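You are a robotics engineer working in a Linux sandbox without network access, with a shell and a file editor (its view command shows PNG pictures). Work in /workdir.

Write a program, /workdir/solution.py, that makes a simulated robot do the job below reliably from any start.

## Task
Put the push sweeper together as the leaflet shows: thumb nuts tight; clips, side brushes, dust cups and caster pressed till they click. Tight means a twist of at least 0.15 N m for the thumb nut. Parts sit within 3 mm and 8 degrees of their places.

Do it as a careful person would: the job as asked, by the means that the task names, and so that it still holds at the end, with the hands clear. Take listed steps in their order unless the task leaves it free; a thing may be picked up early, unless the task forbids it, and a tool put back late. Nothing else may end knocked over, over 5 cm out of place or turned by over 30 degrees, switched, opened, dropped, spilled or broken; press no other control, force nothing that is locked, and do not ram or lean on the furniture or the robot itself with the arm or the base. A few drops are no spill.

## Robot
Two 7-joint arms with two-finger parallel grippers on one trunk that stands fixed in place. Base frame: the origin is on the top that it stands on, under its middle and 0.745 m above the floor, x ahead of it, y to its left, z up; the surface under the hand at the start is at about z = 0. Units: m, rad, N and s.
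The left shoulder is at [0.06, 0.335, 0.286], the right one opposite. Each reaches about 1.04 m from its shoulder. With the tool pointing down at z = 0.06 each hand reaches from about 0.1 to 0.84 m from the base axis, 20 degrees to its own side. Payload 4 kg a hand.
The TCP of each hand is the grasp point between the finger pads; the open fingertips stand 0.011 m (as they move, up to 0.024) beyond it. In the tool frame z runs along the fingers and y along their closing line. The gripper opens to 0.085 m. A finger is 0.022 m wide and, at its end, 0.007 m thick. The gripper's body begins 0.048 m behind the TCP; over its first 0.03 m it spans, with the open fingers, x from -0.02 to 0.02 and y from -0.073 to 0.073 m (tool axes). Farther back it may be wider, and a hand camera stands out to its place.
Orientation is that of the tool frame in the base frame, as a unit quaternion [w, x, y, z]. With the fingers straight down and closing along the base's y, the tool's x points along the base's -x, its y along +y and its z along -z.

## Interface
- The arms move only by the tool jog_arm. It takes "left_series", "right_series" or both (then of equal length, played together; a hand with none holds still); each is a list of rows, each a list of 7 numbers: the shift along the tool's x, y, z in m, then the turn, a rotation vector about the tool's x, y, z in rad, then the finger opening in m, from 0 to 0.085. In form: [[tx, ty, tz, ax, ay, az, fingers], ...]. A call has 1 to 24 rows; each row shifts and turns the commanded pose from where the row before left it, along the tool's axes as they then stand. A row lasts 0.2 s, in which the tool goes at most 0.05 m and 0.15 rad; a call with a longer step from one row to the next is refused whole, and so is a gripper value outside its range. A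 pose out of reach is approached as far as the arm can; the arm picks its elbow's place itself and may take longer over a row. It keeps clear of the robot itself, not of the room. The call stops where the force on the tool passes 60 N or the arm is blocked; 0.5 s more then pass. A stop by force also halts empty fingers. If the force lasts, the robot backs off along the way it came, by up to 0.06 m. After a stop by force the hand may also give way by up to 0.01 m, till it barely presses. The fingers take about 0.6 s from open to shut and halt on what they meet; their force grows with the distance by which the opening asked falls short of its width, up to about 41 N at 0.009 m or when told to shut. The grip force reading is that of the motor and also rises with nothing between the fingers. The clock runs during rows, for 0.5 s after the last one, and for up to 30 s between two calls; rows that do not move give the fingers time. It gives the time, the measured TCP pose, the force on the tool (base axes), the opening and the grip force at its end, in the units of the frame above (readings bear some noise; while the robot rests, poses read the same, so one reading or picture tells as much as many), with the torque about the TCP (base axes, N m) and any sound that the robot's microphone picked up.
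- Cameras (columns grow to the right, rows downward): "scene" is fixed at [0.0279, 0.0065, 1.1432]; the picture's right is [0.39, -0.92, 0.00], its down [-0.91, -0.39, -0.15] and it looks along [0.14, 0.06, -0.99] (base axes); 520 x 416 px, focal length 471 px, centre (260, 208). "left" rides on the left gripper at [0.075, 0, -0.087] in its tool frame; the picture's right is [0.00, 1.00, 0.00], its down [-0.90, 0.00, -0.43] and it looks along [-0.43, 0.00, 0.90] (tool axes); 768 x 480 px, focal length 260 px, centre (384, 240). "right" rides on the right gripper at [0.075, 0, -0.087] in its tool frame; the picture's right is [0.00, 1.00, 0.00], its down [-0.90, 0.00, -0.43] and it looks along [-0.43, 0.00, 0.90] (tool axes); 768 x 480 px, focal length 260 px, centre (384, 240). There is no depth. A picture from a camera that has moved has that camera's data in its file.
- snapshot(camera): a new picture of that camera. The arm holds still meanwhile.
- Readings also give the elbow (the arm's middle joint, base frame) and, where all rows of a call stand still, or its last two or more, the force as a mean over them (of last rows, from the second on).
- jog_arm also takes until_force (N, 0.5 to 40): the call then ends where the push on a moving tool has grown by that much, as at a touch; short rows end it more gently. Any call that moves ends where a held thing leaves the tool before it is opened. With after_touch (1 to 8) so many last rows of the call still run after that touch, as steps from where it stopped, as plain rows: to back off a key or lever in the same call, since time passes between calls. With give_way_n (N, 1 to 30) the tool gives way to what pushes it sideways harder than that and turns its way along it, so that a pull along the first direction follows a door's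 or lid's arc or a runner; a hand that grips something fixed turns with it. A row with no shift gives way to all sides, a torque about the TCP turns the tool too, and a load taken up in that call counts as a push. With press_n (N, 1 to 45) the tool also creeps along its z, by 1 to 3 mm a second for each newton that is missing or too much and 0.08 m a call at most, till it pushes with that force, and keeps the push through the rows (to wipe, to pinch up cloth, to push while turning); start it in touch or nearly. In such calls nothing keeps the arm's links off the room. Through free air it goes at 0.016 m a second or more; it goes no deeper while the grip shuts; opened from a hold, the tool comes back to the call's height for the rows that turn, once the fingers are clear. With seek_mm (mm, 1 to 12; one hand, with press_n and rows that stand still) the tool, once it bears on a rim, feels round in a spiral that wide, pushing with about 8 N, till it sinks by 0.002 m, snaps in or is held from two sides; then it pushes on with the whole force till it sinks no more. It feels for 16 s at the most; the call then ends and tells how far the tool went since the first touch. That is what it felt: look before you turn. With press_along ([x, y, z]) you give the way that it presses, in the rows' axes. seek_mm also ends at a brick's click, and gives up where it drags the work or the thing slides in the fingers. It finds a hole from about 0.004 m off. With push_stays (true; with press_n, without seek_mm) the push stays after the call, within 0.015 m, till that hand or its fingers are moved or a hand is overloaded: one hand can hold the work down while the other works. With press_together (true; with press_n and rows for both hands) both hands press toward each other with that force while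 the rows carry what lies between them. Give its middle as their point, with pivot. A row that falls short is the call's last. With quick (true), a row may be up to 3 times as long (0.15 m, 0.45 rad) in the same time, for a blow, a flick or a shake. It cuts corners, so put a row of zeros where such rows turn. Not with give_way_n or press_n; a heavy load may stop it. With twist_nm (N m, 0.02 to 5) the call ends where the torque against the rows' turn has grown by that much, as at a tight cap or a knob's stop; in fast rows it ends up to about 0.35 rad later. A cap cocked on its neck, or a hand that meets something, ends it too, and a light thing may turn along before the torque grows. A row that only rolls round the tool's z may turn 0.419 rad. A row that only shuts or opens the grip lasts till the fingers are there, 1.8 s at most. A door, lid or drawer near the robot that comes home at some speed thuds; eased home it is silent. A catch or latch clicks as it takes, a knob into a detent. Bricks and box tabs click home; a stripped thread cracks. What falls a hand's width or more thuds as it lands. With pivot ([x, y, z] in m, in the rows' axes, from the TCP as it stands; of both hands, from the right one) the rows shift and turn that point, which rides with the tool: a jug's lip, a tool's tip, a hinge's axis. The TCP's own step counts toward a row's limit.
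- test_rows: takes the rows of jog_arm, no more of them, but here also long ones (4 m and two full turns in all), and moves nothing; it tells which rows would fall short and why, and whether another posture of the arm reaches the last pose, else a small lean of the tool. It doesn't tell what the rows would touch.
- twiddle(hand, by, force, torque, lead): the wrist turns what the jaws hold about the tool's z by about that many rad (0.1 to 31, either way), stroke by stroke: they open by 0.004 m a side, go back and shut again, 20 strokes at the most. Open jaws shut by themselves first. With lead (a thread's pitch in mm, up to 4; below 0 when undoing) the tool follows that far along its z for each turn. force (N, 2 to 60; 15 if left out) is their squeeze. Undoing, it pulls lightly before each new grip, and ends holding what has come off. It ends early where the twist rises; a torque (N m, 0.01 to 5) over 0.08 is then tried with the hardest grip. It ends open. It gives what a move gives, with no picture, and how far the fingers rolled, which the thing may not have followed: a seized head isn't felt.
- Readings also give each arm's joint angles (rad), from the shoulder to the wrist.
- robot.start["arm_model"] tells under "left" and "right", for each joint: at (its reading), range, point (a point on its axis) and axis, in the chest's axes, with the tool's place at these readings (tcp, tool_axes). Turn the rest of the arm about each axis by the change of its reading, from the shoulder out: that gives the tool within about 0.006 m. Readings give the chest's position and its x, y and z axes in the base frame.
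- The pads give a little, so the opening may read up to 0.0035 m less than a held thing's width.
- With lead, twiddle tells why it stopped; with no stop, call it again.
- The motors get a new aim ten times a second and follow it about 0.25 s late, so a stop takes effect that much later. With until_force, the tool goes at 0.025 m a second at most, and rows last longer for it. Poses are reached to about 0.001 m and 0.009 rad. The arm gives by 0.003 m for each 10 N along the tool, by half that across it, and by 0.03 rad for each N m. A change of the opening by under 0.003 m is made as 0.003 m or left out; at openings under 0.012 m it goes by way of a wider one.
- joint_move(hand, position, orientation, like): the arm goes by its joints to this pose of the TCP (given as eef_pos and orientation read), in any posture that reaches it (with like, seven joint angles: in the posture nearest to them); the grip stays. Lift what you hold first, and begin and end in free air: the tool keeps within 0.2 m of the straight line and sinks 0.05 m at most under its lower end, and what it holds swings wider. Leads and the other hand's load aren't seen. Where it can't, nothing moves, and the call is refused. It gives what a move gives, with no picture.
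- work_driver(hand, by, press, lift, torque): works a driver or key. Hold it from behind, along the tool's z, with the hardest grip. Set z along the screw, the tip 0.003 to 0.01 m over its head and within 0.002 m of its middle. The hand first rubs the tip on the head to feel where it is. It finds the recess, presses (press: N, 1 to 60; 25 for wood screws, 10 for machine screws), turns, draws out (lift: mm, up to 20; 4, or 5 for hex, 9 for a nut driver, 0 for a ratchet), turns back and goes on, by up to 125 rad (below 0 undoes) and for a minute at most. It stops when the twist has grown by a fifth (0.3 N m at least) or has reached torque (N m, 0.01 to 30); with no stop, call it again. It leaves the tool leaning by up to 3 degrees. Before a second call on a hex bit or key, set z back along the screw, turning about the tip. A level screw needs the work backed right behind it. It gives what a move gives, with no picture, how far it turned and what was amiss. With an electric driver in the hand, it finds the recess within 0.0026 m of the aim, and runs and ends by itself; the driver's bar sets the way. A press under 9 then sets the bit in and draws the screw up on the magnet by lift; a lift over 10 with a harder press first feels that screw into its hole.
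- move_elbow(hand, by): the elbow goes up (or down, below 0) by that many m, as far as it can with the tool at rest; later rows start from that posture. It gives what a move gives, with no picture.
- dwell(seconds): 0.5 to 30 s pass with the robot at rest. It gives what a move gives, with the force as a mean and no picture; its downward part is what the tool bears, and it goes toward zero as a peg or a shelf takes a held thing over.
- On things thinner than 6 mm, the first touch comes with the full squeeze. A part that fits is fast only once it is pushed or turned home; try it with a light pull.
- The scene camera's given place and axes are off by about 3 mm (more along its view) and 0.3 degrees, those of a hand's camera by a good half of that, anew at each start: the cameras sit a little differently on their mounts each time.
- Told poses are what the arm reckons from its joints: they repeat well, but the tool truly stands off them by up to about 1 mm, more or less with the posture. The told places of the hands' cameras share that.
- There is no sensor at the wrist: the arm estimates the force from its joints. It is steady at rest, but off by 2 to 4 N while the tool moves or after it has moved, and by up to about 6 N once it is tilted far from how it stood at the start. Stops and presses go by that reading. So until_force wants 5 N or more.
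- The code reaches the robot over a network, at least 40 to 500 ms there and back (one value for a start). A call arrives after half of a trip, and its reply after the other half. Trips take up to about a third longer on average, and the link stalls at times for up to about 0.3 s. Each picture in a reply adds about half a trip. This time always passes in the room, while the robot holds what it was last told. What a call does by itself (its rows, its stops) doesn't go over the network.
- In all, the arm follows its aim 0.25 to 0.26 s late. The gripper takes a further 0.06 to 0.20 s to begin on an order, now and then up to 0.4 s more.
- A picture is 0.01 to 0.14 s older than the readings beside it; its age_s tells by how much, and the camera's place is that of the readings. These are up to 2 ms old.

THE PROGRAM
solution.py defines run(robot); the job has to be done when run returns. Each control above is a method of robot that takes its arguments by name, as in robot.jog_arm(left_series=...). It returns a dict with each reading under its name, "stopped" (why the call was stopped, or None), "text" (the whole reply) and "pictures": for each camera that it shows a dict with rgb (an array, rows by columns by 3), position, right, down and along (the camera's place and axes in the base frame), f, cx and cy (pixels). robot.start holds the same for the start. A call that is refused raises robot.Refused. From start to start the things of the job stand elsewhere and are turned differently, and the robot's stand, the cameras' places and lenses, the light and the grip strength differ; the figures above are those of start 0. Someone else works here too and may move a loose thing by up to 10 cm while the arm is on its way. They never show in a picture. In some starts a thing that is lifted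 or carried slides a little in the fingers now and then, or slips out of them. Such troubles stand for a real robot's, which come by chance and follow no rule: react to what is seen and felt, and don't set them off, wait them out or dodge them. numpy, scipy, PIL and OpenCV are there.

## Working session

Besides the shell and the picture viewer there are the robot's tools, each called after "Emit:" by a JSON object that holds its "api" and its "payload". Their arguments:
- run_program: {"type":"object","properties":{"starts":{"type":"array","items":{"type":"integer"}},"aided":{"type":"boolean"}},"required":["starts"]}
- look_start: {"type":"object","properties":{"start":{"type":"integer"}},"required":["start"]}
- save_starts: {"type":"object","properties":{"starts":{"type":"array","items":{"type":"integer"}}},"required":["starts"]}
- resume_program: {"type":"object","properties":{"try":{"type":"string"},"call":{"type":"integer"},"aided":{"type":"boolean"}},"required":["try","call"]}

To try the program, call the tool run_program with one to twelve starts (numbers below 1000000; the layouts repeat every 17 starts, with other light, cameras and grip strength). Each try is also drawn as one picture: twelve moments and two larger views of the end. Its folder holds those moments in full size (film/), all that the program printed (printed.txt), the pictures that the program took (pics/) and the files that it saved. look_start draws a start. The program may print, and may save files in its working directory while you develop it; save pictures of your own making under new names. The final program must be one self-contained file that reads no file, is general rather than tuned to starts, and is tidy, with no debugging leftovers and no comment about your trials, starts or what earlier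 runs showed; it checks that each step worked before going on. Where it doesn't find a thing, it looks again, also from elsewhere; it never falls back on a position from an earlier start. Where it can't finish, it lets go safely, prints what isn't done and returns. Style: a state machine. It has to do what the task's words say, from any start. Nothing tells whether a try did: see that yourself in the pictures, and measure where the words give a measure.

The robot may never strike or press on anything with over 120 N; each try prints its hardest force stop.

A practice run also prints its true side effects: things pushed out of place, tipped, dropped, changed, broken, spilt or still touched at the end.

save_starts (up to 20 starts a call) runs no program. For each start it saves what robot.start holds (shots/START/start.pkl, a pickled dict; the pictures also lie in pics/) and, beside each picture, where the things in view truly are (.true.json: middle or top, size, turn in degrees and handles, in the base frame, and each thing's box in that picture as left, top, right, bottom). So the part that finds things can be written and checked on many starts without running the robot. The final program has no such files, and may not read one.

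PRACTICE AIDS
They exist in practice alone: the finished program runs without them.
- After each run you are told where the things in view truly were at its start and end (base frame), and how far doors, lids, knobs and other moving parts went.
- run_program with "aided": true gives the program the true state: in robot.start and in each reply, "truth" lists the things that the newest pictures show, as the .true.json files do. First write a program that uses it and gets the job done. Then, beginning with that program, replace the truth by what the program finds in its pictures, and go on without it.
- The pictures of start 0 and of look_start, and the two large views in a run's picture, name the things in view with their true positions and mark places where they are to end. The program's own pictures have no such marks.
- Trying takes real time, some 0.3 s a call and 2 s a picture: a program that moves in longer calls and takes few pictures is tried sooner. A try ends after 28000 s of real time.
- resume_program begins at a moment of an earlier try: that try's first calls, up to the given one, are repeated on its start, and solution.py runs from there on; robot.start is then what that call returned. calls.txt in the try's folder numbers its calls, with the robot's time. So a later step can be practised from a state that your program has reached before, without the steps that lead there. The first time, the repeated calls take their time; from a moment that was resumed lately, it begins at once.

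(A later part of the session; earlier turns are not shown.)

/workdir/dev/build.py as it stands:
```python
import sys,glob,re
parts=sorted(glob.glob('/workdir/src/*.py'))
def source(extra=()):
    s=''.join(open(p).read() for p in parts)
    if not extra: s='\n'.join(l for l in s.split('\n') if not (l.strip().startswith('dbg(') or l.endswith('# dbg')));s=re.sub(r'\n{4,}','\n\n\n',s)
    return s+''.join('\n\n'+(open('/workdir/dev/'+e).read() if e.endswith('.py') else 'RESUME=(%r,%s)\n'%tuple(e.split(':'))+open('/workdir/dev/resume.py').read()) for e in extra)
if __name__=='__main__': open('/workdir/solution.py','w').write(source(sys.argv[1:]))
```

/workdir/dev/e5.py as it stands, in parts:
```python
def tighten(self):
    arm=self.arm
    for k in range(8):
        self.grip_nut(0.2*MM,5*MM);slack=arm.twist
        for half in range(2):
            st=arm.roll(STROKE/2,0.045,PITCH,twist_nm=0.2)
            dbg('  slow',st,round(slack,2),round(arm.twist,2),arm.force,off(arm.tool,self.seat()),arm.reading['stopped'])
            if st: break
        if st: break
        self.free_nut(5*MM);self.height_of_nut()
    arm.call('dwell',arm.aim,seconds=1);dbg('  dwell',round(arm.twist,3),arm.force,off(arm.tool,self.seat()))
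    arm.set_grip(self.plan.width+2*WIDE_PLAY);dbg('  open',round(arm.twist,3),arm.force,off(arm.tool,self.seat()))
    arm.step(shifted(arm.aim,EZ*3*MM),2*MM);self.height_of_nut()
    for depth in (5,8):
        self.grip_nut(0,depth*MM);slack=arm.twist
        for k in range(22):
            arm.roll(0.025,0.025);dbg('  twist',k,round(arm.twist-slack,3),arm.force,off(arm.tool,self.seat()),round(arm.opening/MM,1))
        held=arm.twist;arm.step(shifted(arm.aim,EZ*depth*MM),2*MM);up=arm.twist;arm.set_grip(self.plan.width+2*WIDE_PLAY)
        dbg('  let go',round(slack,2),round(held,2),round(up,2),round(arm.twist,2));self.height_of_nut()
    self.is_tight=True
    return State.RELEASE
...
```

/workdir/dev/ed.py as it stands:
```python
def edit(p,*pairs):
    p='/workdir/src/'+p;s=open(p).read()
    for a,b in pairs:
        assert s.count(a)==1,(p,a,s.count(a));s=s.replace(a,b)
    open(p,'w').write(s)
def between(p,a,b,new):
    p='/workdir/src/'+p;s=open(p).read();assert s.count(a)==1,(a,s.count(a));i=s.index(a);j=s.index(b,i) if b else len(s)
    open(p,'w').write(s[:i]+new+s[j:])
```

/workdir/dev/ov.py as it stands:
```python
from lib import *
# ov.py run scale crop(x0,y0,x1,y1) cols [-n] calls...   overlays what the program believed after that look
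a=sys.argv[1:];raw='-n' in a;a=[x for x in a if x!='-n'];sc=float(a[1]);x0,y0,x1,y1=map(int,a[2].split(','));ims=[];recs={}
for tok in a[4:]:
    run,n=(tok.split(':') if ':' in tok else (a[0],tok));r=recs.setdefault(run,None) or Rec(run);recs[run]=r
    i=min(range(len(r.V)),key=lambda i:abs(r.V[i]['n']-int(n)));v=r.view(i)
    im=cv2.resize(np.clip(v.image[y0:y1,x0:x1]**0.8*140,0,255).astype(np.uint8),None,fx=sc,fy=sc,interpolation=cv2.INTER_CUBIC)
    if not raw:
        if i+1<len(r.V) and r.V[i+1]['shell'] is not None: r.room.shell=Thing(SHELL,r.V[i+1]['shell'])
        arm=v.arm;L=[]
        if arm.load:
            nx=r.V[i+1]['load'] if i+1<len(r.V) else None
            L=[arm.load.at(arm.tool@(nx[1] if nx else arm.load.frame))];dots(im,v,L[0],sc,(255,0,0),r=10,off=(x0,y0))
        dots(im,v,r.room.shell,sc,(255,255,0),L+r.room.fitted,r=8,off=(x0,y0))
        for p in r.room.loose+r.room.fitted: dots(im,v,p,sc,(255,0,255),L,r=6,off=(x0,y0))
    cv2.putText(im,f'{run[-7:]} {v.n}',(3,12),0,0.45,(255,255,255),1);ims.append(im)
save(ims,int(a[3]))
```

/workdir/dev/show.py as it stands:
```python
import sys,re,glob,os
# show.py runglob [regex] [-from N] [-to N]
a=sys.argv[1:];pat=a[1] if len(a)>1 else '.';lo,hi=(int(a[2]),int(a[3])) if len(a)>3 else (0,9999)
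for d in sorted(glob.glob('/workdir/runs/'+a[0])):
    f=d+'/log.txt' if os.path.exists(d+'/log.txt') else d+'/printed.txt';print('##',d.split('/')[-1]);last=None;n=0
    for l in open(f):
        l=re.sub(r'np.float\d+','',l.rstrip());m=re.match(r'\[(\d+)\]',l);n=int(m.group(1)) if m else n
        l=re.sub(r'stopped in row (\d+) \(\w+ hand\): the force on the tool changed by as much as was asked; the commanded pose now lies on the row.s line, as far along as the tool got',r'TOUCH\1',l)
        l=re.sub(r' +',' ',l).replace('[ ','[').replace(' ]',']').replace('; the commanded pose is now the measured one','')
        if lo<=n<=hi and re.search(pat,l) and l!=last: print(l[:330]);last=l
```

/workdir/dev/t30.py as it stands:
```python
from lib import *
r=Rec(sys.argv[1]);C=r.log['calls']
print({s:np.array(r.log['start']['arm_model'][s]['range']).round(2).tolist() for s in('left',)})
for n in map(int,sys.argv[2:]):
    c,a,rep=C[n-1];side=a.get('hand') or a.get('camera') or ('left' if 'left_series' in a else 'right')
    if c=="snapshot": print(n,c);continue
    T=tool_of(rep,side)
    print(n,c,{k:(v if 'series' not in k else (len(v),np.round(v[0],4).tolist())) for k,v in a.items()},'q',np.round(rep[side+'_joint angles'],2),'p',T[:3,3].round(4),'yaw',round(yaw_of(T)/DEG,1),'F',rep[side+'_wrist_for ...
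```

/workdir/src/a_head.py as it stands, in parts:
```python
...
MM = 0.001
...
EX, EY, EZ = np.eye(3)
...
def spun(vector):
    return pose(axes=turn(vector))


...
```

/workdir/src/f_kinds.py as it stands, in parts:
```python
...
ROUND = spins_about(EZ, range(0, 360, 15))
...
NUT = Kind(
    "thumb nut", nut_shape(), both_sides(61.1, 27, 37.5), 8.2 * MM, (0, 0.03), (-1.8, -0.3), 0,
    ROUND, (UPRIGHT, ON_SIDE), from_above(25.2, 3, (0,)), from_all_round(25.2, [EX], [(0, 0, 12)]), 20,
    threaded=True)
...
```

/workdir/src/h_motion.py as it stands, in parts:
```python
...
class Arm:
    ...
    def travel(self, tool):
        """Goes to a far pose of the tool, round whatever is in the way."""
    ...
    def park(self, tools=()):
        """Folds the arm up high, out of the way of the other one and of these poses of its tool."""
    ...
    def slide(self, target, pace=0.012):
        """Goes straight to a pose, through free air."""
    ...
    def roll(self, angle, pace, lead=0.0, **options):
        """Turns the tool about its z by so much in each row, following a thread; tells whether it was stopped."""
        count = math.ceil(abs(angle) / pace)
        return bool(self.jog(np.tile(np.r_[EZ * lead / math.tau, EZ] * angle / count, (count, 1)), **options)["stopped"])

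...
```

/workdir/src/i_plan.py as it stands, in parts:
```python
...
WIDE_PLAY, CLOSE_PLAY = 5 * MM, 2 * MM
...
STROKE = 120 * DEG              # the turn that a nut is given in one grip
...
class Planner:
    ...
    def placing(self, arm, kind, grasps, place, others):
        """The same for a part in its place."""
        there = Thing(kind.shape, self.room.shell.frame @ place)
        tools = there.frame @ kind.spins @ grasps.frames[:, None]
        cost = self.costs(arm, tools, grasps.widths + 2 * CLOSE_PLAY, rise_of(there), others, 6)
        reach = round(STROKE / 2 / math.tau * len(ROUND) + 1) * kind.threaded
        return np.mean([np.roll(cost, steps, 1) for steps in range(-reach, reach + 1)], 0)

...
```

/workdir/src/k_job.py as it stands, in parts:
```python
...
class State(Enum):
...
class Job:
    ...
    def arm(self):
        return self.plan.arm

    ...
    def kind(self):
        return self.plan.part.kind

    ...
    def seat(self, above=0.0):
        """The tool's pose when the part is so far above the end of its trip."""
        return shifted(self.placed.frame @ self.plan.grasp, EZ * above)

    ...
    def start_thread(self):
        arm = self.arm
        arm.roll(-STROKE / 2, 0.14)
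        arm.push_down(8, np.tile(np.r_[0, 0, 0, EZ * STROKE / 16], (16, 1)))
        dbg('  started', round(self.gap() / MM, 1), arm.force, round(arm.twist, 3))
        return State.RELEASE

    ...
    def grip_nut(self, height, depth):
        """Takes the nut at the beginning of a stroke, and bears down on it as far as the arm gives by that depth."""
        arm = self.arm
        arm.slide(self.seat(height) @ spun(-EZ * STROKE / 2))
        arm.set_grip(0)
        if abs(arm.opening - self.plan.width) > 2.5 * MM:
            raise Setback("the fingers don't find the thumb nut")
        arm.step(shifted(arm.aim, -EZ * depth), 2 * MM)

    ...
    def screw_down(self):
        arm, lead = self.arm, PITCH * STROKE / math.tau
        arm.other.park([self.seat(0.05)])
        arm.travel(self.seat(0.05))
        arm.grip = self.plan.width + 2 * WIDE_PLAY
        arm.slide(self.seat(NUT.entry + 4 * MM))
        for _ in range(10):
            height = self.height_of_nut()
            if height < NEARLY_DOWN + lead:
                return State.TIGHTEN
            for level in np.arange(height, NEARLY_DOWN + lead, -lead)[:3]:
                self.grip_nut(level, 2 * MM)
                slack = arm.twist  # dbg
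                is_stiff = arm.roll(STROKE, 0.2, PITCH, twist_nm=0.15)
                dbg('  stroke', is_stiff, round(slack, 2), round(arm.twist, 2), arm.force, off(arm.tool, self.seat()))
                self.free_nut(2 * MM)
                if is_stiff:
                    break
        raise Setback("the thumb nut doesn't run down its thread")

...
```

```bash
cd /workdir; python dev/show.py 016_start2 '.' 560 800 | cut -c1-260 | head -190
```

```text
## 016_start2
[562] CHOOSE 1164.0
[562] PLAN thumb nut right 0.4 [0.061 -0.027 0.037] [0.379 -0.171 0.008] w 25.2 lean 0 0
[562] APPROACH 1164.0
[565] notice ['side br0.78', 'dust cu0.87^', 'thumb n0.82']
[565] seen 0.82 True [0. 0. 0.] [0. 0. 0.]
[565] GRASP 1167.2
[567] close 0.72 [0.1 -0.36 0.06] [-0. 0. -1.1]
[576] width 24.5 missed [-0.02 -0.18 -0.27] [-0.1 0.1 0.] [-0.9 -0.2 1.2]
[577] ALIGN 1183.5
[579] load 0.73 0.73 [0. -0. 0.4] 0.0 24.5
[579] seat [-1.36 1.43 -0.36] [-0.1 0.1 0.1]
[581] load 0.63 0.63 [-0. -0. 0.4] 0.2 24.5
[581] seat [-0.15 0.41 0.15] [0.1 0. 0.1]
[581] INSERT 1188.1
[583] insert 0 gap 6.1 [0.4 -0.1] [-1. -0.7 2.2]
[583] START_THREAD 1190.9
[585] started 5.7 [-3.9 -2.4 9.7] 0.09
[585] RELEASE 1197.2
[589] CHECK 1203.0
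[590] shell 0.78 0.14 [-2.32 -3.55 0.41] [-0.1 0. -1.1]
[590] placed thumb nut 1 [0.31 0.69] [-0.01 0.01 5.94] [-0.1 0.4 0.1]
[590] SCREW_DOWN 1203.0
[593] shell 0.48 0.12 [-3.2 3.37 -0.05] [0. -0. -0.8]
[593] placed thumb nut 1 [0.25 0.69] [0.13 -0.03 5.86] [-0.4 -0.6 -0.2]
[593] gap 12.5 shell yaw -1.1 [0. 0. 0.] [0. 0. 0.] [0.99 0.79 0.01 1.46 -0. 0.9 -1.]
[597] stroke False 0.13 0.06 [-1.7 -0.2 3.8] [0.35 -0.24 -5.82] [-0.1 0.1 59.8]
[603] stroke False 0.15 0.12 [-0.8 -1.9 2.9] [0.25 -0.24 -5.72] [0.1 0.1 60.1]
[609] stroke True 0.06 0.1 [0. 0.4 -1.] [-0.06 -0.43 -6.12] [-0.2 0.2 14.5]
[612] shell 0.46 0.14 [-1.71 -2.55 0.01] [-0. -0. -2.6]
[612] placed thumb nut 1 [0.24 0.68] [0.24 0.26 5.47] [-0.5 -0.8 -0.1]
[612] gap 6.2 shell yaw -1.1 [0. 0. 0.] [0. 0. 0.] [1.03 0.8 0.08 1.46 -0.07 0.88 -1.2]
[616] stroke False 0.06 0.01 [-1.3 -2.8 3.4] [-0.15 -0.03 -5.02] [0.2 -0. 60.1]
[622] stroke True 0.0 0.18 [0. -0.8 0.1] [-0.66 -0.52 -4.72] [0.1 -0.1 5.4]
[625] shell 0.45 0.12 [-3.62 -0.06 0.13] [-0. 0.1 -2.3]
[625] placed thumb nut 1 [0.28 0.68] [0.32 0.46 5.29] [-0.8 -1.3 -1.1]
[625] gap 5.0 shell yaw -1.1 [0. 0. 0.] [0. 0. 0.] [1.01 0.8 0.05 1.47 -0.05 0.87 -1.06]
[629] stroke False 0.07 -0.02 [-2.3 -0.1 3.6] [0.25 -0.14 -4.02] [-0.1 -0. 60.1]
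[635] stroke True 0.07 0.08 [-1.9 0.9 1.] [0.26 0.36 -4.92] [0. 0.3 2.9]
[638] shell 0.43 0.11 [-4.56 3.93 -0.22] [-0. -0. -1.1]
[638] placed thumb nut 1 [0.25 0.66] [0.01 -0.15 3.95] [0.2 -0.4 -1.1]
[638] gap 5.2 shell yaw -1.1 [0. 0. 0.] [0. 0. 0.] [1.01 0.8 0.05 1.47 -0.05 0.87 -1.02]
[642] stroke True -0.1 0.06 [-1.1 0.7 0.4] [-0.15 -0.03 -3.42] [-0.2 -0.1 -52.5]
[645] shell 0.63 0.35 [287.18 -159.27 -0.03] [0. 0. 178.8]
[645] placed thumb nut 1 [0.25 0.73] [-0.09 0.21 4.24] [0.4 -0.6 -0.2]
[645] gap 3.8 shell yaw -1.1 [0. 0. 0.] [0. 0. 0.] [0.87 0.82 -0.2 1.46 0.19 0.89 -0.23]
[649] stroke True -0.07 0.13 [-1.3 -0.4 0.5] [0.35 -0.24 -3.92] [-0.2 -0.1 -55.2]
[652] shell 0.63 0.49 [298.15 -143.21 0.02] [-0. 0. 178.9]
[652] placed thumb nut 1 [0. 0.] [0. 0. 0.] [0. 0. 0.]
[652] gap 4.1 shell yaw 177.8 [176.51 87.98 -0.32] [-0.3 -0.1 -178.9] [0.86 0.82 -0.21 1.46 0.2 0.89 -0.19]
[652] !! SCREW_DOWN: the thumb nut is not on its stud
[652] RECOVER 1308.9
[652] RELEASE 1308.9
[654] CHECK 1313.3
[655] placed thumb nut 1 [0.2 0.4] [0. 0. 2.97] [0. -0. 0.1]
[655] SCREW_DOWN 1313.3
[658] placed thumb nut 1 [0.15 0.24] [-0. 0.01 4.59] [-0.1 0. -0.1]
[658] gap 12.4 shell yaw 177.8 [0. 0. 0.] [0. 0. 0.] [0.62 0.9 -0.06 1.22 0.05 1.03 2.42]
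[658] !! SCREW_DOWN: the thumb nut is not on its stud
[658] RECOVER 1323.7
[658] RELEASE 1323.7
[660] CHECK 1327.0
[661] placed thumb nut 1 [0.19 0.29] [0.02 0.02 7.84] [-0.1 0.1 -0.2]
[668] placed thumb nut 3 [0.24 0.22 0.24 0.28] [0.01 -0.02 1.35] [0. 0. -0.3]
[668] !! the thumb nut doesn't sit in its place
[668] CHOOSE 1362.1
[668] SEARCH 1362.1
[677] located thumb nut 0.0 [-0.073 0.102 0.013] up [-1. -0. 0.003]
[677] missed thumb nut [-0.184 0.145 0.012] 0.06
[677] notice []
[677] notice ['thumb n0.47^']
[677] notice ['thumb n0.48^']
[677] CHOOSE 1390.2
[677] SEARCH 1390.2
[688] located thumb nut 0.33 [0.465 0.07 0.019] up [0.312 0.95 -0.018] askew
[688] CHOOSE 1414.6
[688] PLAN thumb nut left 9.37 staged [0.465 0.07 0.019] w 25.2 lean 3 0
[688] APPROACH 1414.6
[690] missed thumb nut [0.505 0.301 0.012] 0.01
[690] notice ['caster0.71^']
[690] seen 0 True [0. 0. 0.] [0. 0. 0.]
[690] GRASP 1431.6
[692] close 0.16 [0.26 -0.41 -0.35] [-1.1 -0.5 0.1]
[701] width 0.0 missed [0.35 0.49 0.08] [0.1 -0.1 -0.2] [-0.3 -1.5 1.7]
[701] !! GRASP: the fingers don't find the thumb nut as it was seen
[701] RECOVER 1445.6
[705] notice ['caster0.68^', 'dust cu0.40^']
[705] CHOOSE 1450.8
[705] SEARCH 1450.8
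[712] located thumb nut 0.26 [0.458 0.079 0.012] up [-1. 0. -0.005]
[712] notice []
[712] missed dust cup [0.361 0.066 0.043] 0.0
[712] notice ['caster0.67^']
[712] CHOOSE 1467.1
[712] SEARCH 1467.1
[714] notice ['side br0.87', 'dust cu0.87', 'dust cu0.84^', 'caster0.71^', 'dust cu0.52^', 'caster0.41^', 'thumb n0.41']
[714] CHOOSE 1476.1
[714] SEARCH 1476.1
[716] shell 0.05 0.64 [-0.43 -5.69 0.01] [0. 0. 2.]
[716] missed dust cup [0.349 0.065 0.017] 0.12
[716] missed thumb nut [0.299 0.166 0.008] 0.01
[716] notice ['caster0.80^', 'dust cu0.46', 'thumb n0.41']
[716] CHOOSE 1484.3
[716] SEARCH 1484.3
[724] located thumb nut 0.43 [0.377 0.009 0.043] up [-0.795 0.607 -0.011] askew
[724] CHOOSE 1505.8
[724] PLAN thumb nut right 7.41 staged [0.377 0.009 0.043] w 25.2 lean 31 50
[724] APPROACH 1505.8
[727] missed caster [0.19 -0.159 0.011] 0.01
[727] missed thumb nut [0.378 0.137 0.008] 0.01
[727] notice ['dust cu0.79']
[727] seen 0 True [0. 0. 0.] [0. 0. 0.]
[727] GRASP 1526.0
[729] close 0.28 [-0.02 -0.2 -0.33] [-0.1 -0.4 0.]
[735] blocked 2.3 [-2. -2.2 3.6] to go 9.9
[736] !! GRASP: the fingers met something on their way to the thumb nut
[736] RECOVER 1539.3
[739] notice ['dust cu0.80']
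[739] CHOOSE 1542.6
[739] SEARCH 1542.6
[745] located thumb nut 0.25 [0.383 -0.002 0.012] up [-1. 0. 0.]
[745] missed thumb nut [0.187 -0.218 0.012] 0.06
[745] notice ['side br0.82', 'dust cu0.85', 'thumb n0.50^']
[745] missed thumb nut [0.419 0.018 0.012] 0.1
[745] notice []
[745] notice ['side br0.86', 'dust cu0.93', 'thumb n0.45^']
[745] CHOOSE 1558.7
[745] SEARCH 1558.7
[747] notice ['side br0.91', 'dust cu0.91', 'dust cu0.90']
[747] CHOOSE 1567.8
[747] SEARCH 1567.8
[749] notice ['side br0.87', 'side br0.86', 'dust cu0.91', 'caster0.64^']
[749] CHOOSE 1571.5
[749] SEARCH 1571.5
[757] located thumb nut 0.43 [0.377 0.008 0.043] up [0.403 -0.793 0.456] askew
[757] CHOOSE 1594.4
[757] PLAN thumb nut left 6.21 staged [0.377 0.008 0.043] w 25.2 lean 33 30
[757] APPROACH 1594.4
[761] notice []
[761] seen 0 True [0. 0. 0.] [0. 0. 0.]
[761] GRASP 1615.8
[763] close 0.33 [0.25 0.08 -0.09] [0.1 0.4 0.2]
[771] blocked 4.1 [-0.6 0.4 7.5] to go 4.1
[772] !! GRASP: the fingers met something on their way to the thumb nut
[772] RECOVER 1629.7
[775] notice []
[775] CHOOSE 1632.9
[775] SEARCH 1632.9
[779] notice ['side br0.88', 'dust cu0.91', 'caster0.83^', 'dust cu0.47', 'thumb n0.47', 'dust cu0.46^', 'thumb n0.44']
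[779] CHOOSE 1643.5
[779] SEARCH 1643.5
[782] missed thumb nut [0.037 -0.052 0.012] 0.05
[782] missed dust cup [0.175 0.146 0.017] 0.07
[782] notice ['side br0.85', 'thumb n0.41', 'thumb n0.41']
[782] CHOOSE 1652.4
[782] SEARCH 1652.4
[790] located thumb nut 0.22 [0.416 0.001 0.013] up [-0.123 0.904 -0.41] askew
[790] missed thumb nut [0.379 0.137 0.008] 0.05
[790] notice ['dust cu0.94', 'dust cu0.54^']
[790] missed thumb nut [0.33 0.173 0.008] 0.08
[790] missed dust cup [0.36 0.073 0.043] 0.14
[790] notice []
[790] notice ['side br0.75', 'dust cu0.85', 'caster0.45^']
[790] notice []
[790] CHOOSE 1674.5
[790] SEARCH 1674.5
[791] REFUSED left [0.853 0.651 -0.03 1.501 0.204 1.189 0.648] [1.183 0.819 0. 0.858 0.161 1.682 0.638] [0.315 -0.164 0.241] other [0.021 -0.157 0.019 1.379 0.003 1.918 0.] (array([0.155, 0.155, 0.156, 0.155, 0.152, 0.133, 0.115, 0.099, 0.086]), array([0.037, 
[792] REFUSED left [1.009 0.737 -0.031 1.18 0.19 1.436 0.632] [1.183 0.819 0. 0.858 0.161 1.682 0.638] [0.315 -0.164 0.241] other [0.021 -0.157 0.019 1.379 0.003 1.918 0.] (array([0.152, 0.142, 0.133, 0.124, 0.115, 0.107, 0.1 , 0.092, 0.086]), array([0.026, 0.
[793] REFUSED left [1.084 0.784 -0.047 1.014 0.201 1.566 0.618] [1.183 0.819 0. 0.858 0.161 1.682 0.638] [0.315 -0.164 0.241] other [0.021 -0.157 0.019 1.379 0.003 1.918 0.] (array([0.115, 0.111, 0.107, 0.103, 0.099, 0.096, 0.092, 0.089, 0.086]), array([-0.005
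[795] !! SEARCH: the left hand falls short of its aim
[795] RECOVER 1689.8
[795] CHOOSE 1689.8
[795] SEARCH 1689.8
[797] shell 0.09 0.16 [-4.04 -5.14 -0.04] [-0. -0. 2.]
[797] notice ['side br0.85', 'dust cu0.89^', 'thumb n0.42']
[797] CHOOSE 1692.1
[797] SEARCH 1692.1
[799] shell 0.09 0.38 [-3.18 -5.12 -0.01] [-0. 0. -0.1]
[799] missed thumb nut [0.346 0.183 0.008] 0.02
[799] notice ['dust cu0.88^', 'caster0.74^']
[799] CHOOSE 1698.5
[799] SEARCH 1698.5
```

```bash
cd /workdir/dev; python ov.py 016_start2 0.8 0,0,768,480 3 581 590 593 612 645 652
```

```text
(no output)
```

View /workdir/v/a.png

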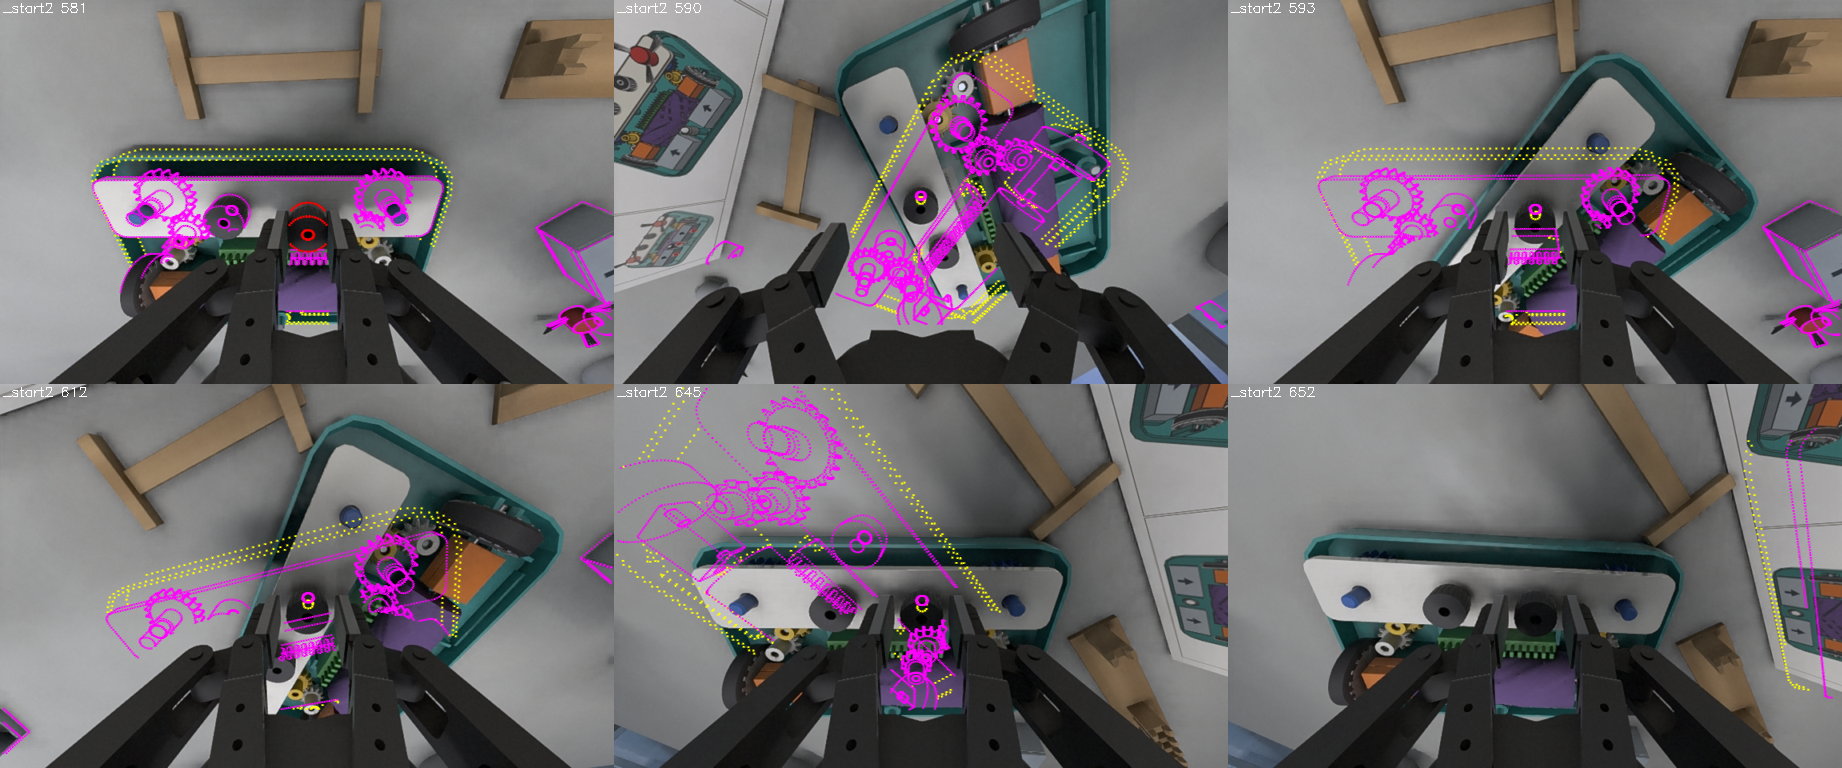

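```bash
cd /workdir; for r in 014_start0 014_start1 014_start4 015_start0 015_start3 015_start5; do echo "## $r: $(grep -c '^\[.*  shell ' runs/$r/log.txt) of $(ls runs/$r/pics/*.png | wc -l)"; grep '^\[.*  shell ' runs/$r/log.txt | awk '{print $1,$3,$4}' | awk '$3<0.5' | tr '\n' ';'; echo; done; python dev/show.py 015_start5 '.' 600 640 | cut -c1-230
```

```text
## 014_start0: 34 of 152

## 014_start1: 37 of 239

## 014_start4: 28 of 181

## 015_start0: 0 of 184

## 015_start3: 0 of 102

## 015_start5: 5 of 208
[626] 0.66 0.31;[631] 0.86 0.41;[1045] 0.81 0.49;
## 015_start5
[600] twist -0.001 [1.27 -18.34 1.08] [-0.1 0.6 -52.9] [7.6 5.4 22.6] False
[601] twist -0.001 [1.22 -18.47 1.08] [-0.2 0.7 -52.9] [8.2 5.8 24.8] False
[602] twist 0.099 [1.27 -18.79 1.37] [-0.2 0.6 -52.7] [8.2 5.2 24.4] False
[603] twist 0.07 [1.18 -18.83 1.38] [-0.2 0.6 -52.7] [7.9 5. 24.6] False
[604] twist 0.03 [1.09 -19.1 1.38] [-0.2 0.6 -52.7] [7.5 7.2 24.] False
[605] twist 0.02 [1. -19.37 1.38] [-0.2 0.6 -52.7] [7.7 7.5 24.2] False
[606] twist 0.009 [0.91 -19.41 1.18] [-0.2 0.6 -52.7] [7.5 7.3 26.3] False
[607] twist 0.019 [0.95 -19.5 1.18] [-0.2 0.6 -52.7] [7.2 6.9 26.3] False
[608] twist 0.029 [-0.08 -21.25 0.98] [-0.2 0.7 -52.6] [5.8 6.6 26.9] False
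[609] twist -0.021 [-0.03 -21.34 1.08] [0.1 0.4 -52.3] [4. 6.2 27.8] False
[610] twist 0.029 [-0.12 -21.38 1.08] [0.1 0.4 -52.4] [4. 5.8 27.5] False
[611] twist 0.009 [-0.17 -21.51 1.08] [0. 0.5 -52.4] [3.5 7.6 29.2] False
[612] twist 0.03 [-0.21 -21.65 1.08] [-0. 0.4 -52.6] [5.9 8.9 28.9] False
[613] twist 0.03 [-0.3 -21.69 1.08] [-0.1 0.5 -52.6] [5.4 8.5 28.8] False
[614] twist 0.09 [-0.3 -21.92 1.18] [-0. 0.2 -52.3] [5.9 8.9 28.7] False
[615] twist 0.07 [-1.19 -23.03 1.18] [-0. 0.2 -52.3] [4.4 9.5 28.7] False
[616] twist 0.06 [-1.15 -23.12 1.18] [-0. 0.2 -52.3] [4.2 9.3 28.9] False
[617] twist 0.09 [-1.33 -23.21 1.28] [-0.2 0.4 -52.2] [3. 10.4 30.6] False
[618] twist 0.03 [-1.37 -23.35 1.58] [-0.2 0.4 -52.] [2.9 10.2 29.7] False
[619] twist 0.05 [-1.77 -24.55 1.98] [-0.1 0.3 -52.] [2.3 8.8 27.6] False
[620] twist 0.04 [-1.86 -24.6 2.18] [-0.1 0.3 -52.] [2.5 8.6 28.2] False
[621] twist 0.16 [-1.91 -24.73 2.18] [-0.1 0.3 -51.9] [2.2 10.5 27.7] False
[622] twist 0.09 [-1.95 -24.87 2.28] [-0. 0.2 -51.8] [1.8 10. 30.2] False
[623] twist 0.09 [-2.04 -24.91 2.28] [-0. 0.2 -51.8] [1.6 9.8 30.2] False
[625] let go 0.019 0.019
[626] shell 0.66 0.31 [-156.6 -27.26 -0.] [0. -0. -1.7]
[626] placed thumb nut 1 [0.2 0.19] [-0.02 -0. 0.45] [-0.1 0.1 -0.3]
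[626] gap -2.3 shell yaw -3.5
[626] !! TIGHTEN: the thumb nut is not on its stud
[626] RECOVER 1216.3
[626] RELEASE 1216.3
[628] !! RELEASE: the right hand falls short of its aim
[628] RECOVER 1219.6
[628] RELEASE 1219.6
[630] CHECK 1222.2
[631] shell 0.86 0.41 [-17.26 -17.17 -0.03] [0.1 0.1 -2.2]
[631] placed thumb nut 1 [0.58 0.77] [-0.05 0.01 -2.6] [0. 1.8 -0.1]
[631] RECORD 1222.2
[631] CHOOSE 1222.2
[631] PLAN thumb nut left 1.75 [0.061 0.027 0.037] [0.224 0.566 0.008] w 25.2 lean 0 0
[631] APPROACH 1222.2
[636] notice ['thumb n0.74']
[636] seen 0.74 True [-1.39 0.09 0.] [0. 0. -0.6]
[636] GRASP 1242.3
[638] close 0.69 [-0.37 0.19 0.01] [0. 0. 0.9]
```

```bash
cd /workdir/dev; python - <<'E'
from ed import *
edit('i_plan.py',("        reach = round(STROKE / 2 / math.tau * len(ROUND) + 1) * kind.threaded\n        return np.mean([np.roll(cost, steps, 1) for steps in range(-reach, reach + 1)], 0)",
"        steps = range(-1, round(STROKE / math.tau * len(ROUND)) + 2) if kind.threaded else [0]\n        return np.mean([np.roll(cost, step, 1) for step in steps], 0)"))
edit('k_job.py',("        arm.roll(-STROKE / 2, 0.14)\n",""),
("arm.slide(self.seat(height) @ spun(-EZ * STROKE / 2))","arm.slide(self.seat(height))"),
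("""        arm.other.park([self.seat(0.05)])
        arm.travel(self.seat(0.05))
        arm.grip = self.plan.width + 2 * WIDE_PLAY
        arm.slide(self.seat(NUT.entry + 4 * MM))
""","""        midway = spun(EZ * STROKE / 2)
        arm.other.park([self.seat(0.05) @ midway])
        arm.travel(self.seat(0.05) @ midway)
        arm.grip = self.plan.width + 2 * WIDE_PLAY
        arm.slide(self.seat(NUT.entry + 4 * MM) @ midway)
"""),("twist_nm=0.15","twist_nm=0.3"))
s=open('e5.py').read().replace("twist_nm=0.2","twist_nm=0.3")+"Job.recover=lambda self: State.DONE\n"
open('e5.py','w').write(s)
E
cd ..; python dev/build.py log.py 015_start2:562 e5.py
```

```text
(no output)
```

Emit:
{"api": "resume_program", "payload": {"try": "015_start2", "call": 562}}

```text
start 2: the program ran to its end; ended at 1388 s after 119 calls; force stops 0; side effects: none; picture: runs/017_start2/film.png
truly, at the start (base frame, m): sweeper shell middle [0.304, 0.146, 0.023], turned -90.0 degrees; small gear middle [0.223, 0.365, 0.01], turned 45.0 degrees; middle gear middle [0.091, 0.426, 0.01], turned 21.0 degrees; large gear middle [0.385, 0.355, 0.019], turned -36.0 degrees; sweeper wheel middle [0.451, -0.195, 0.033], turned -90.0 degrees; small gear middle [0.526, -0.184, 0.01], turned -30.0 degrees; middle gear middle [0.28, -0.225, 0.01], turned -85.0 degrees; sweeper wheel middle [0.449, -0.248, 0.033], turned -90.0 degrees; brush roller middle [0.451, -0.089, 0.033], turned -90.0 degrees; lint comb middle [0.071, 0.509, 0.019], turned -5.0 degrees; gear cover middle [0.45, 0.143, 0.013], turned -89.0 degrees; axle clip middle [0.449, 0.351, 0.008], turned 79.0 degrees; dust cup middle [0.288, 0.543, 0.017], turned 169.0 degrees; thumb nut middle [0.514, 0.413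, 0.008], turned 85.0 degrees; side brush middle [0.481, 0.572, 0.009], turned -2.0 degrees; axle clip middle [0.145, 0.208, 0.008], turned 73.0 degrees
truly, at the end (base frame, m): sweeper shell middle [0.301, 0.153, 0.023], turned -91.0 degrees; small gear middle [0.305, 0.063, 0.021], turned -86.0 degrees; middle gear middle [0.328, 0.076, 0.021], turned -15.0 degrees; large gear middle [0.363, 0.238, 0.03], turned 114.0 degrees; sweeper wheel middle [0.28, 0.041, 0.031], turned -91.0 degrees; small gear middle [0.308, 0.243, 0.021], turned -159.0 degrees; middle gear middle [0.33, 0.228, 0.021], turned 94.0 degrees; large gear middle [0.36, 0.065, 0.03], turned 59.0 degrees; sweeper wheel middle [0.284, 0.266, 0.031], turned -91.0 degrees; brush roller middle [0.282, 0.153, 0.031], turned -91.0 degrees; lint comb middle [0.316, 0.153, 0.023], turned -91.0 degrees; gear cover middle [0.362, 0.152, 0.035], turned -91.0 degrees; axle clip middle [0.28, 0.068, 0.037], turned -91.0 degrees; dust cup middle [0.288, 0.543, 0.017], turned 169.0 degrees; thumb nut middle [0.362, 0.179, 0.045], turned -23.0 degrees; side brush middle [0.481, 0.572, 0.009], turned -2.0 degrees
2 msgs: SCREW_DOWN: the right hand falls short of its aim | not done: thumb nut (1), side brush (2), caster (1), dust cup (2) cpu 5
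```

```bash
cd /workdir; python dev/show.py 017_start2 '.' 580 990 | grep -v 'placed thumb' | cut -c1-200 | head -150
```

```text
## 017_start2
[581] load 0.66 0.66 [0. -0. 0.6] 0.9 24.5
[581] seat [-0.26 -0.26 -0.15] [-0. 0.1 -0.]
[581] INSERT 1195.7
[583] insert 0 gap 5.8 [-0.6 0.3] [-1.2 0.3 2.7]
[583] START_THREAD 1198.5
[584] started 5.5 [-4.1 -0.4 7.4] 0.17
[584] RELEASE 1202.4
[588] CHECK 1208.0
[589] SCREW_DOWN 1208.0
[592] gap 12.0 shell yaw -1.1 [-0.42 0.2 0.22] [-0. 0.1 -0.1] [0.96 0.79 -0.04 1.45 0.03 0.9 1.33]
[596] stroke False 0.04 0.07 [-0.5 0. 3.6] [0.52 0.55 -5.71] [-0.1 -0.1 120.]
[602] stroke False -0.0 0.13 [-1.2 -0.4 3.6] [0.73 -0.32 -5.91] [0. -0.2 120.1]
[608] stroke False 0.08 0.14 [-0.8 1. 3.] [-0.21 0.16 -5.41] [-0.3 0.1 120.5]
[611] gap 5.6 shell yaw -1.2 [0.01 -0.21 -0.17] [-0. -0.1 0.1] [1.11 0.8 0.22 1.47 -0.21 0.89 0.47]
[615] stroke False 0.07 0.14 [-1.4 -0.9 4.3] [0.02 0.23 -5.34] [0.2 0.1 120.1]
[621] stroke False 0.03 -0.01 [0. -1.6 3.6] [0.43 -0.18 -5.44] [-0.1 -0.1 119.9]
[627] stroke False 0.08 -0.04 [-0.9 -1.6 3.3] [0.43 -0.18 -5.54] [0.2 -0.2 119.9]
[630] gap 5.7 shell yaw -1.2 [-0.23 0.55 0.13] [0. 0. -0.] [1.12 0.8 0.24 1.46 -0.22 0.9 0.47]
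[634] stroke False 0.02 0.18 [-1.5 -0.3 3.4] [0.27 -0.42 -5.56] [-0.1 -0.2 119.8]
[640] stroke False -0.01 0.11 [-2. -0.4 2.7] [0.06 -0.37 -5.86] [0. 0.1 119.9]
[646] stroke False 0.11 0.15 [-0.8 -1.3 4.2] [-0.04 0.02 -5.86] [-0.1 -0.2 119.9]
[649] gap 5.9 shell yaw -1.2 [-0.13 0.01 0.01] [-0. -0. -0.] [1.13 0.81 0.25 1.46 -0.23 0.9 0.48]
[653] stroke False 0.0 -0.01 [0. -1.4 3.3] [0.11 -0.08 -5.77] [0.1 -0.1 119.9]
[659] stroke False 0.14 0.12 [-0.5 -0.2 1.9] [0.14 0.23 -5.87] [-0.4 0.1 120.1]
[665] stroke False -0.03 0.04 [-0.8 -1.6 3.8] [1.08 -0.67 -5.87] [-0.1 -0.1 119.8]
[668] gap 5.6 shell yaw -1.2 [0.16 0.29 -0.12] [0. 0. 0.] [1.13 0.8 0.26 1.47 -0.23 0.9 0.49]
[672] stroke False -0.03 0.19 [-1. -2. 3.3] [-0.07 0.54 -5.65] [-0.1 0.2 120.1]
[678] stroke False 0.07 0.12 [-0.4 -0.2 3.3] [0.77 -0.38 -5.95] [-0.2 0. 120.1]
[681] !! SCREW_DOWN: the right hand falls short of its aim
[681] RECOVER 1387.5
[681] !! not done: thumb nut (1), side brush (2), caster (1), dust cup (2)
```

```bash
cd /workdir/dev; python show.py 017_start2 'placed thumb' | cut -c1-200; python t30.py 017_start2 583 584 593 594 595 596 597 598 675 676 677 678 679 680 681 | cut -c1-330;  python ov.py 017_start2 2.5 284,200,484,360 4 -n 592 611 630 668
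```

```text
## 017_start2
[589] placed thumb nut 1 [0.25 0.7] [-0.15 0.03 5.67] [-0.4 0.2 0.1]
[592] placed thumb nut 1 [0.23 0.65] [0.01 -0.03 6.15] [-0.5 -0. 0.4]
[611] placed thumb nut 1 [0.21 0.7] [-0.27 -0.04 4.93] [-0.8 0.7 0.4]
[630] placed thumb nut 1 [0.28 0.71] [-0.2 0.06 3.89] [-0.4 0.7 0.8]
[649] placed thumb nut 1 [0.72 0.72] [-0.17 0.08 2.77] [-0.4 0.7 -0.5]
[668] placed thumb nut 1 [0.68 0.68] [-0.19 0.12 1.72] [-0.4 0.8 -0.1]
{'left': [[-3.05, 3.05], [-2.2, 2.2], [-3.05, 3.05], [0.03, 2.53], [-3.05, 3.05], [-2.04, 2.04], [-3.05, 3.05]]}
583 jog_arm {'right_series': (2, [-0.0, -0.0, 0.0017, -0.0, -0.0, -0.0, 0.0])} q [ 0.98  0.8  -0.01  1.46  0.01  0.88  2.39] p [0.361 0.123 0.07 ] yaw -166.3 F [-1.2, 0.3, 2.7] M [0.14, 0.05, 0.3] w 0.0245 []
584 jog_arm {'right_series': (16, [0.0, 0.0, 0.0, 0.0, 0.0, 0.1309, 0.0]), 'press_n': 8, 'press_along': [-0.0015851798845779423, -0.0022106103529277547, 0.9999963001964562]} q [ 1.24  0.83  0.47  1.48 -0.43  0.94  0.63] p [0.361 0.123 0.07 ] yaw 73.7 F [-4.1, -0.4, 7.4] M [-0.18, 0.02, 0.17] w 0.0245 []
593 jog_arm {'right_series': (8, [-0.0, 0.0001, 0.0008, -0.0, 0.0002, -0.1311, 0.0345])} q [ 0.81  0.83 -0.31  1.45  0.28  0.9   2.18] p [0.361 0.124 0.07 ] yaw -166.2 F [-1.0, -1.3, -0.2] M [0.19, -0.05, 0.02] w 0.0343 []
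594 jog_arm {'right_series': (1, [0.0, 0.0, 0.0, 0.0, 0.0, 0.0, 0.0])} q [ 0.81  0.83 -0.3   1.45  0.28  0.91  2.18] p [0.361 0.124 0.07 ] yaw -166.3 F [-1.2, -0.5, -0.1] M [0.1, -0.03, 0.03] w 0.0245 []
595 jog_arm {'right_series': (1, [-0.0, -0.0, 0.002, 0.0, 0.0, 0.0, 0.0])} q [ 0.81  0.83 -0.3   1.45  0.28  0.91  2.18] p [0.361 0.124 0.07 ] yaw -166.3 F [-1.9, -1.8, 3.6] M [0.06, -0.02, 0.04] w 0.0245 []
596 jog_arm {'right_series': (11, [0.0, 0.0, 0.0, 0.0, 0.0, 0.1904, 0.0]), 'twist_nm': 0.3} q [ 1.11  0.8   0.23  1.47 -0.21  0.89  0.47] p [0.361 0.124 0.07 ] yaw 73.9 F [-0.5, 0.0, 3.6] M [-0.08, 0.06, 0.07] w 0.0245 []
597 jog_arm {'right_series': (2, [0.0, -0.0, -0.001, 0.0, 0.0, 0.0, 0.0])} q [ 1.11  0.8   0.23  1.47 -0.21  0.89  0.47] p [0.361 0.124 0.07 ] yaw 73.9 F [-0.1, 0.6, 1.2] M [-0.07, 0.04, 0.02] w 0.0245 []
598 jog_arm {'right_series': (1, [0.0, 0.0, 0.0, 0.0, 0.0, 0.0, 0.0345])} q [ 1.11  0.8   0.23  1.47 -0.21  0.9   0.47] p [0.361 0.124 0.071] yaw 74.0 F [-0.1, 0.0, 0.6] M [-0.12, 0.08, 0.05] w 0.0343 []
675 jog_arm {'right_series': (15, [-0.0, 0.0, -0.0, -0.0, 0.0, -0.1396, 0.0345])} q [ 0.81  0.83 -0.3   1.45  0.28  0.9   2.19] p [0.362 0.124 0.07 ] yaw -166.1 F [-0.1, -0.2, 0.9] M [-0.07, 0.2, 0.06] w 0.0343 []
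676 jog_arm {'right_series': (1, [0.0, 0.0, 0.0, 0.0, 0.0, 0.0, 0.0])} q [ 0.81  0.83 -0.3   1.45  0.28  0.9   2.19] p [0.362 0.124 0.071] yaw -166.3 F [-0.3, -0.5, 1.2] M [-0.1, 0.17, 0.06] w 0.0245 []
677 jog_arm {'right_series': (2, [0.0, -0.0, 0.001, 0.0, 0.0, 0.0, 0.0])} q [ 0.81  0.83 -0.3   1.45  0.28  0.9   2.19] p [0.362 0.124 0.071] yaw -166.3 F [-0.9, -1.4, 4.8] M [-0.14, 0.19, 0.07] w 0.0245 []
678 jog_arm {'right_series': (11, [0.0, 0.0, 0.0, 0.0, 0.0, 0.1904, 0.0]), 'twist_nm': 0.3} q [ 1.13  0.8   0.25  1.47 -0.24  0.89  0.49] p [0.361 0.124 0.07 ] yaw 73.7 F [-0.4, -0.2, 3.3] M [0.0, -0.02, 0.12] w 0.0245 []
679 jog_arm {'right_series': (2, [0.0, -0.0, -0.001, 0.0, 0.0, 0.0, 0.0])} q [ 1.13  0.8   0.25  1.47 -0.24  0.89  0.49] p [0.361 0.124 0.07 ] yaw 73.7 F [0.3, 0.8, -0.1] M [0.03, -0.05, 0.11] w 0.0245 []
680 jog_arm {'right_series': (1, [0.0, 0.0, 0.0, 0.0, 0.0, 0.0, 0.0345])} q [ 1.13  0.8   0.25  1.47 -0.24  0.89  0.49] p [0.361 0.124 0.07 ] yaw 73.7 F [0.1, 0.6, -0.5] M [0.04, -0.04, 0.09] w 0.0343 []
681 jog_arm {'right_series': (15, [-0.0, 0.0, -0.0, 0.0, 0.0, -0.1396, 0.0345])} q [ 0.81  0.83 -0.3   1.45  0.27  0.9   2.19] p [0.361 0.124 0.07 ] yaw -166.4 F [0.2, 0.0, -0.3] M [-0.01, 0.13, 0.09] w 0.0343 []
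```

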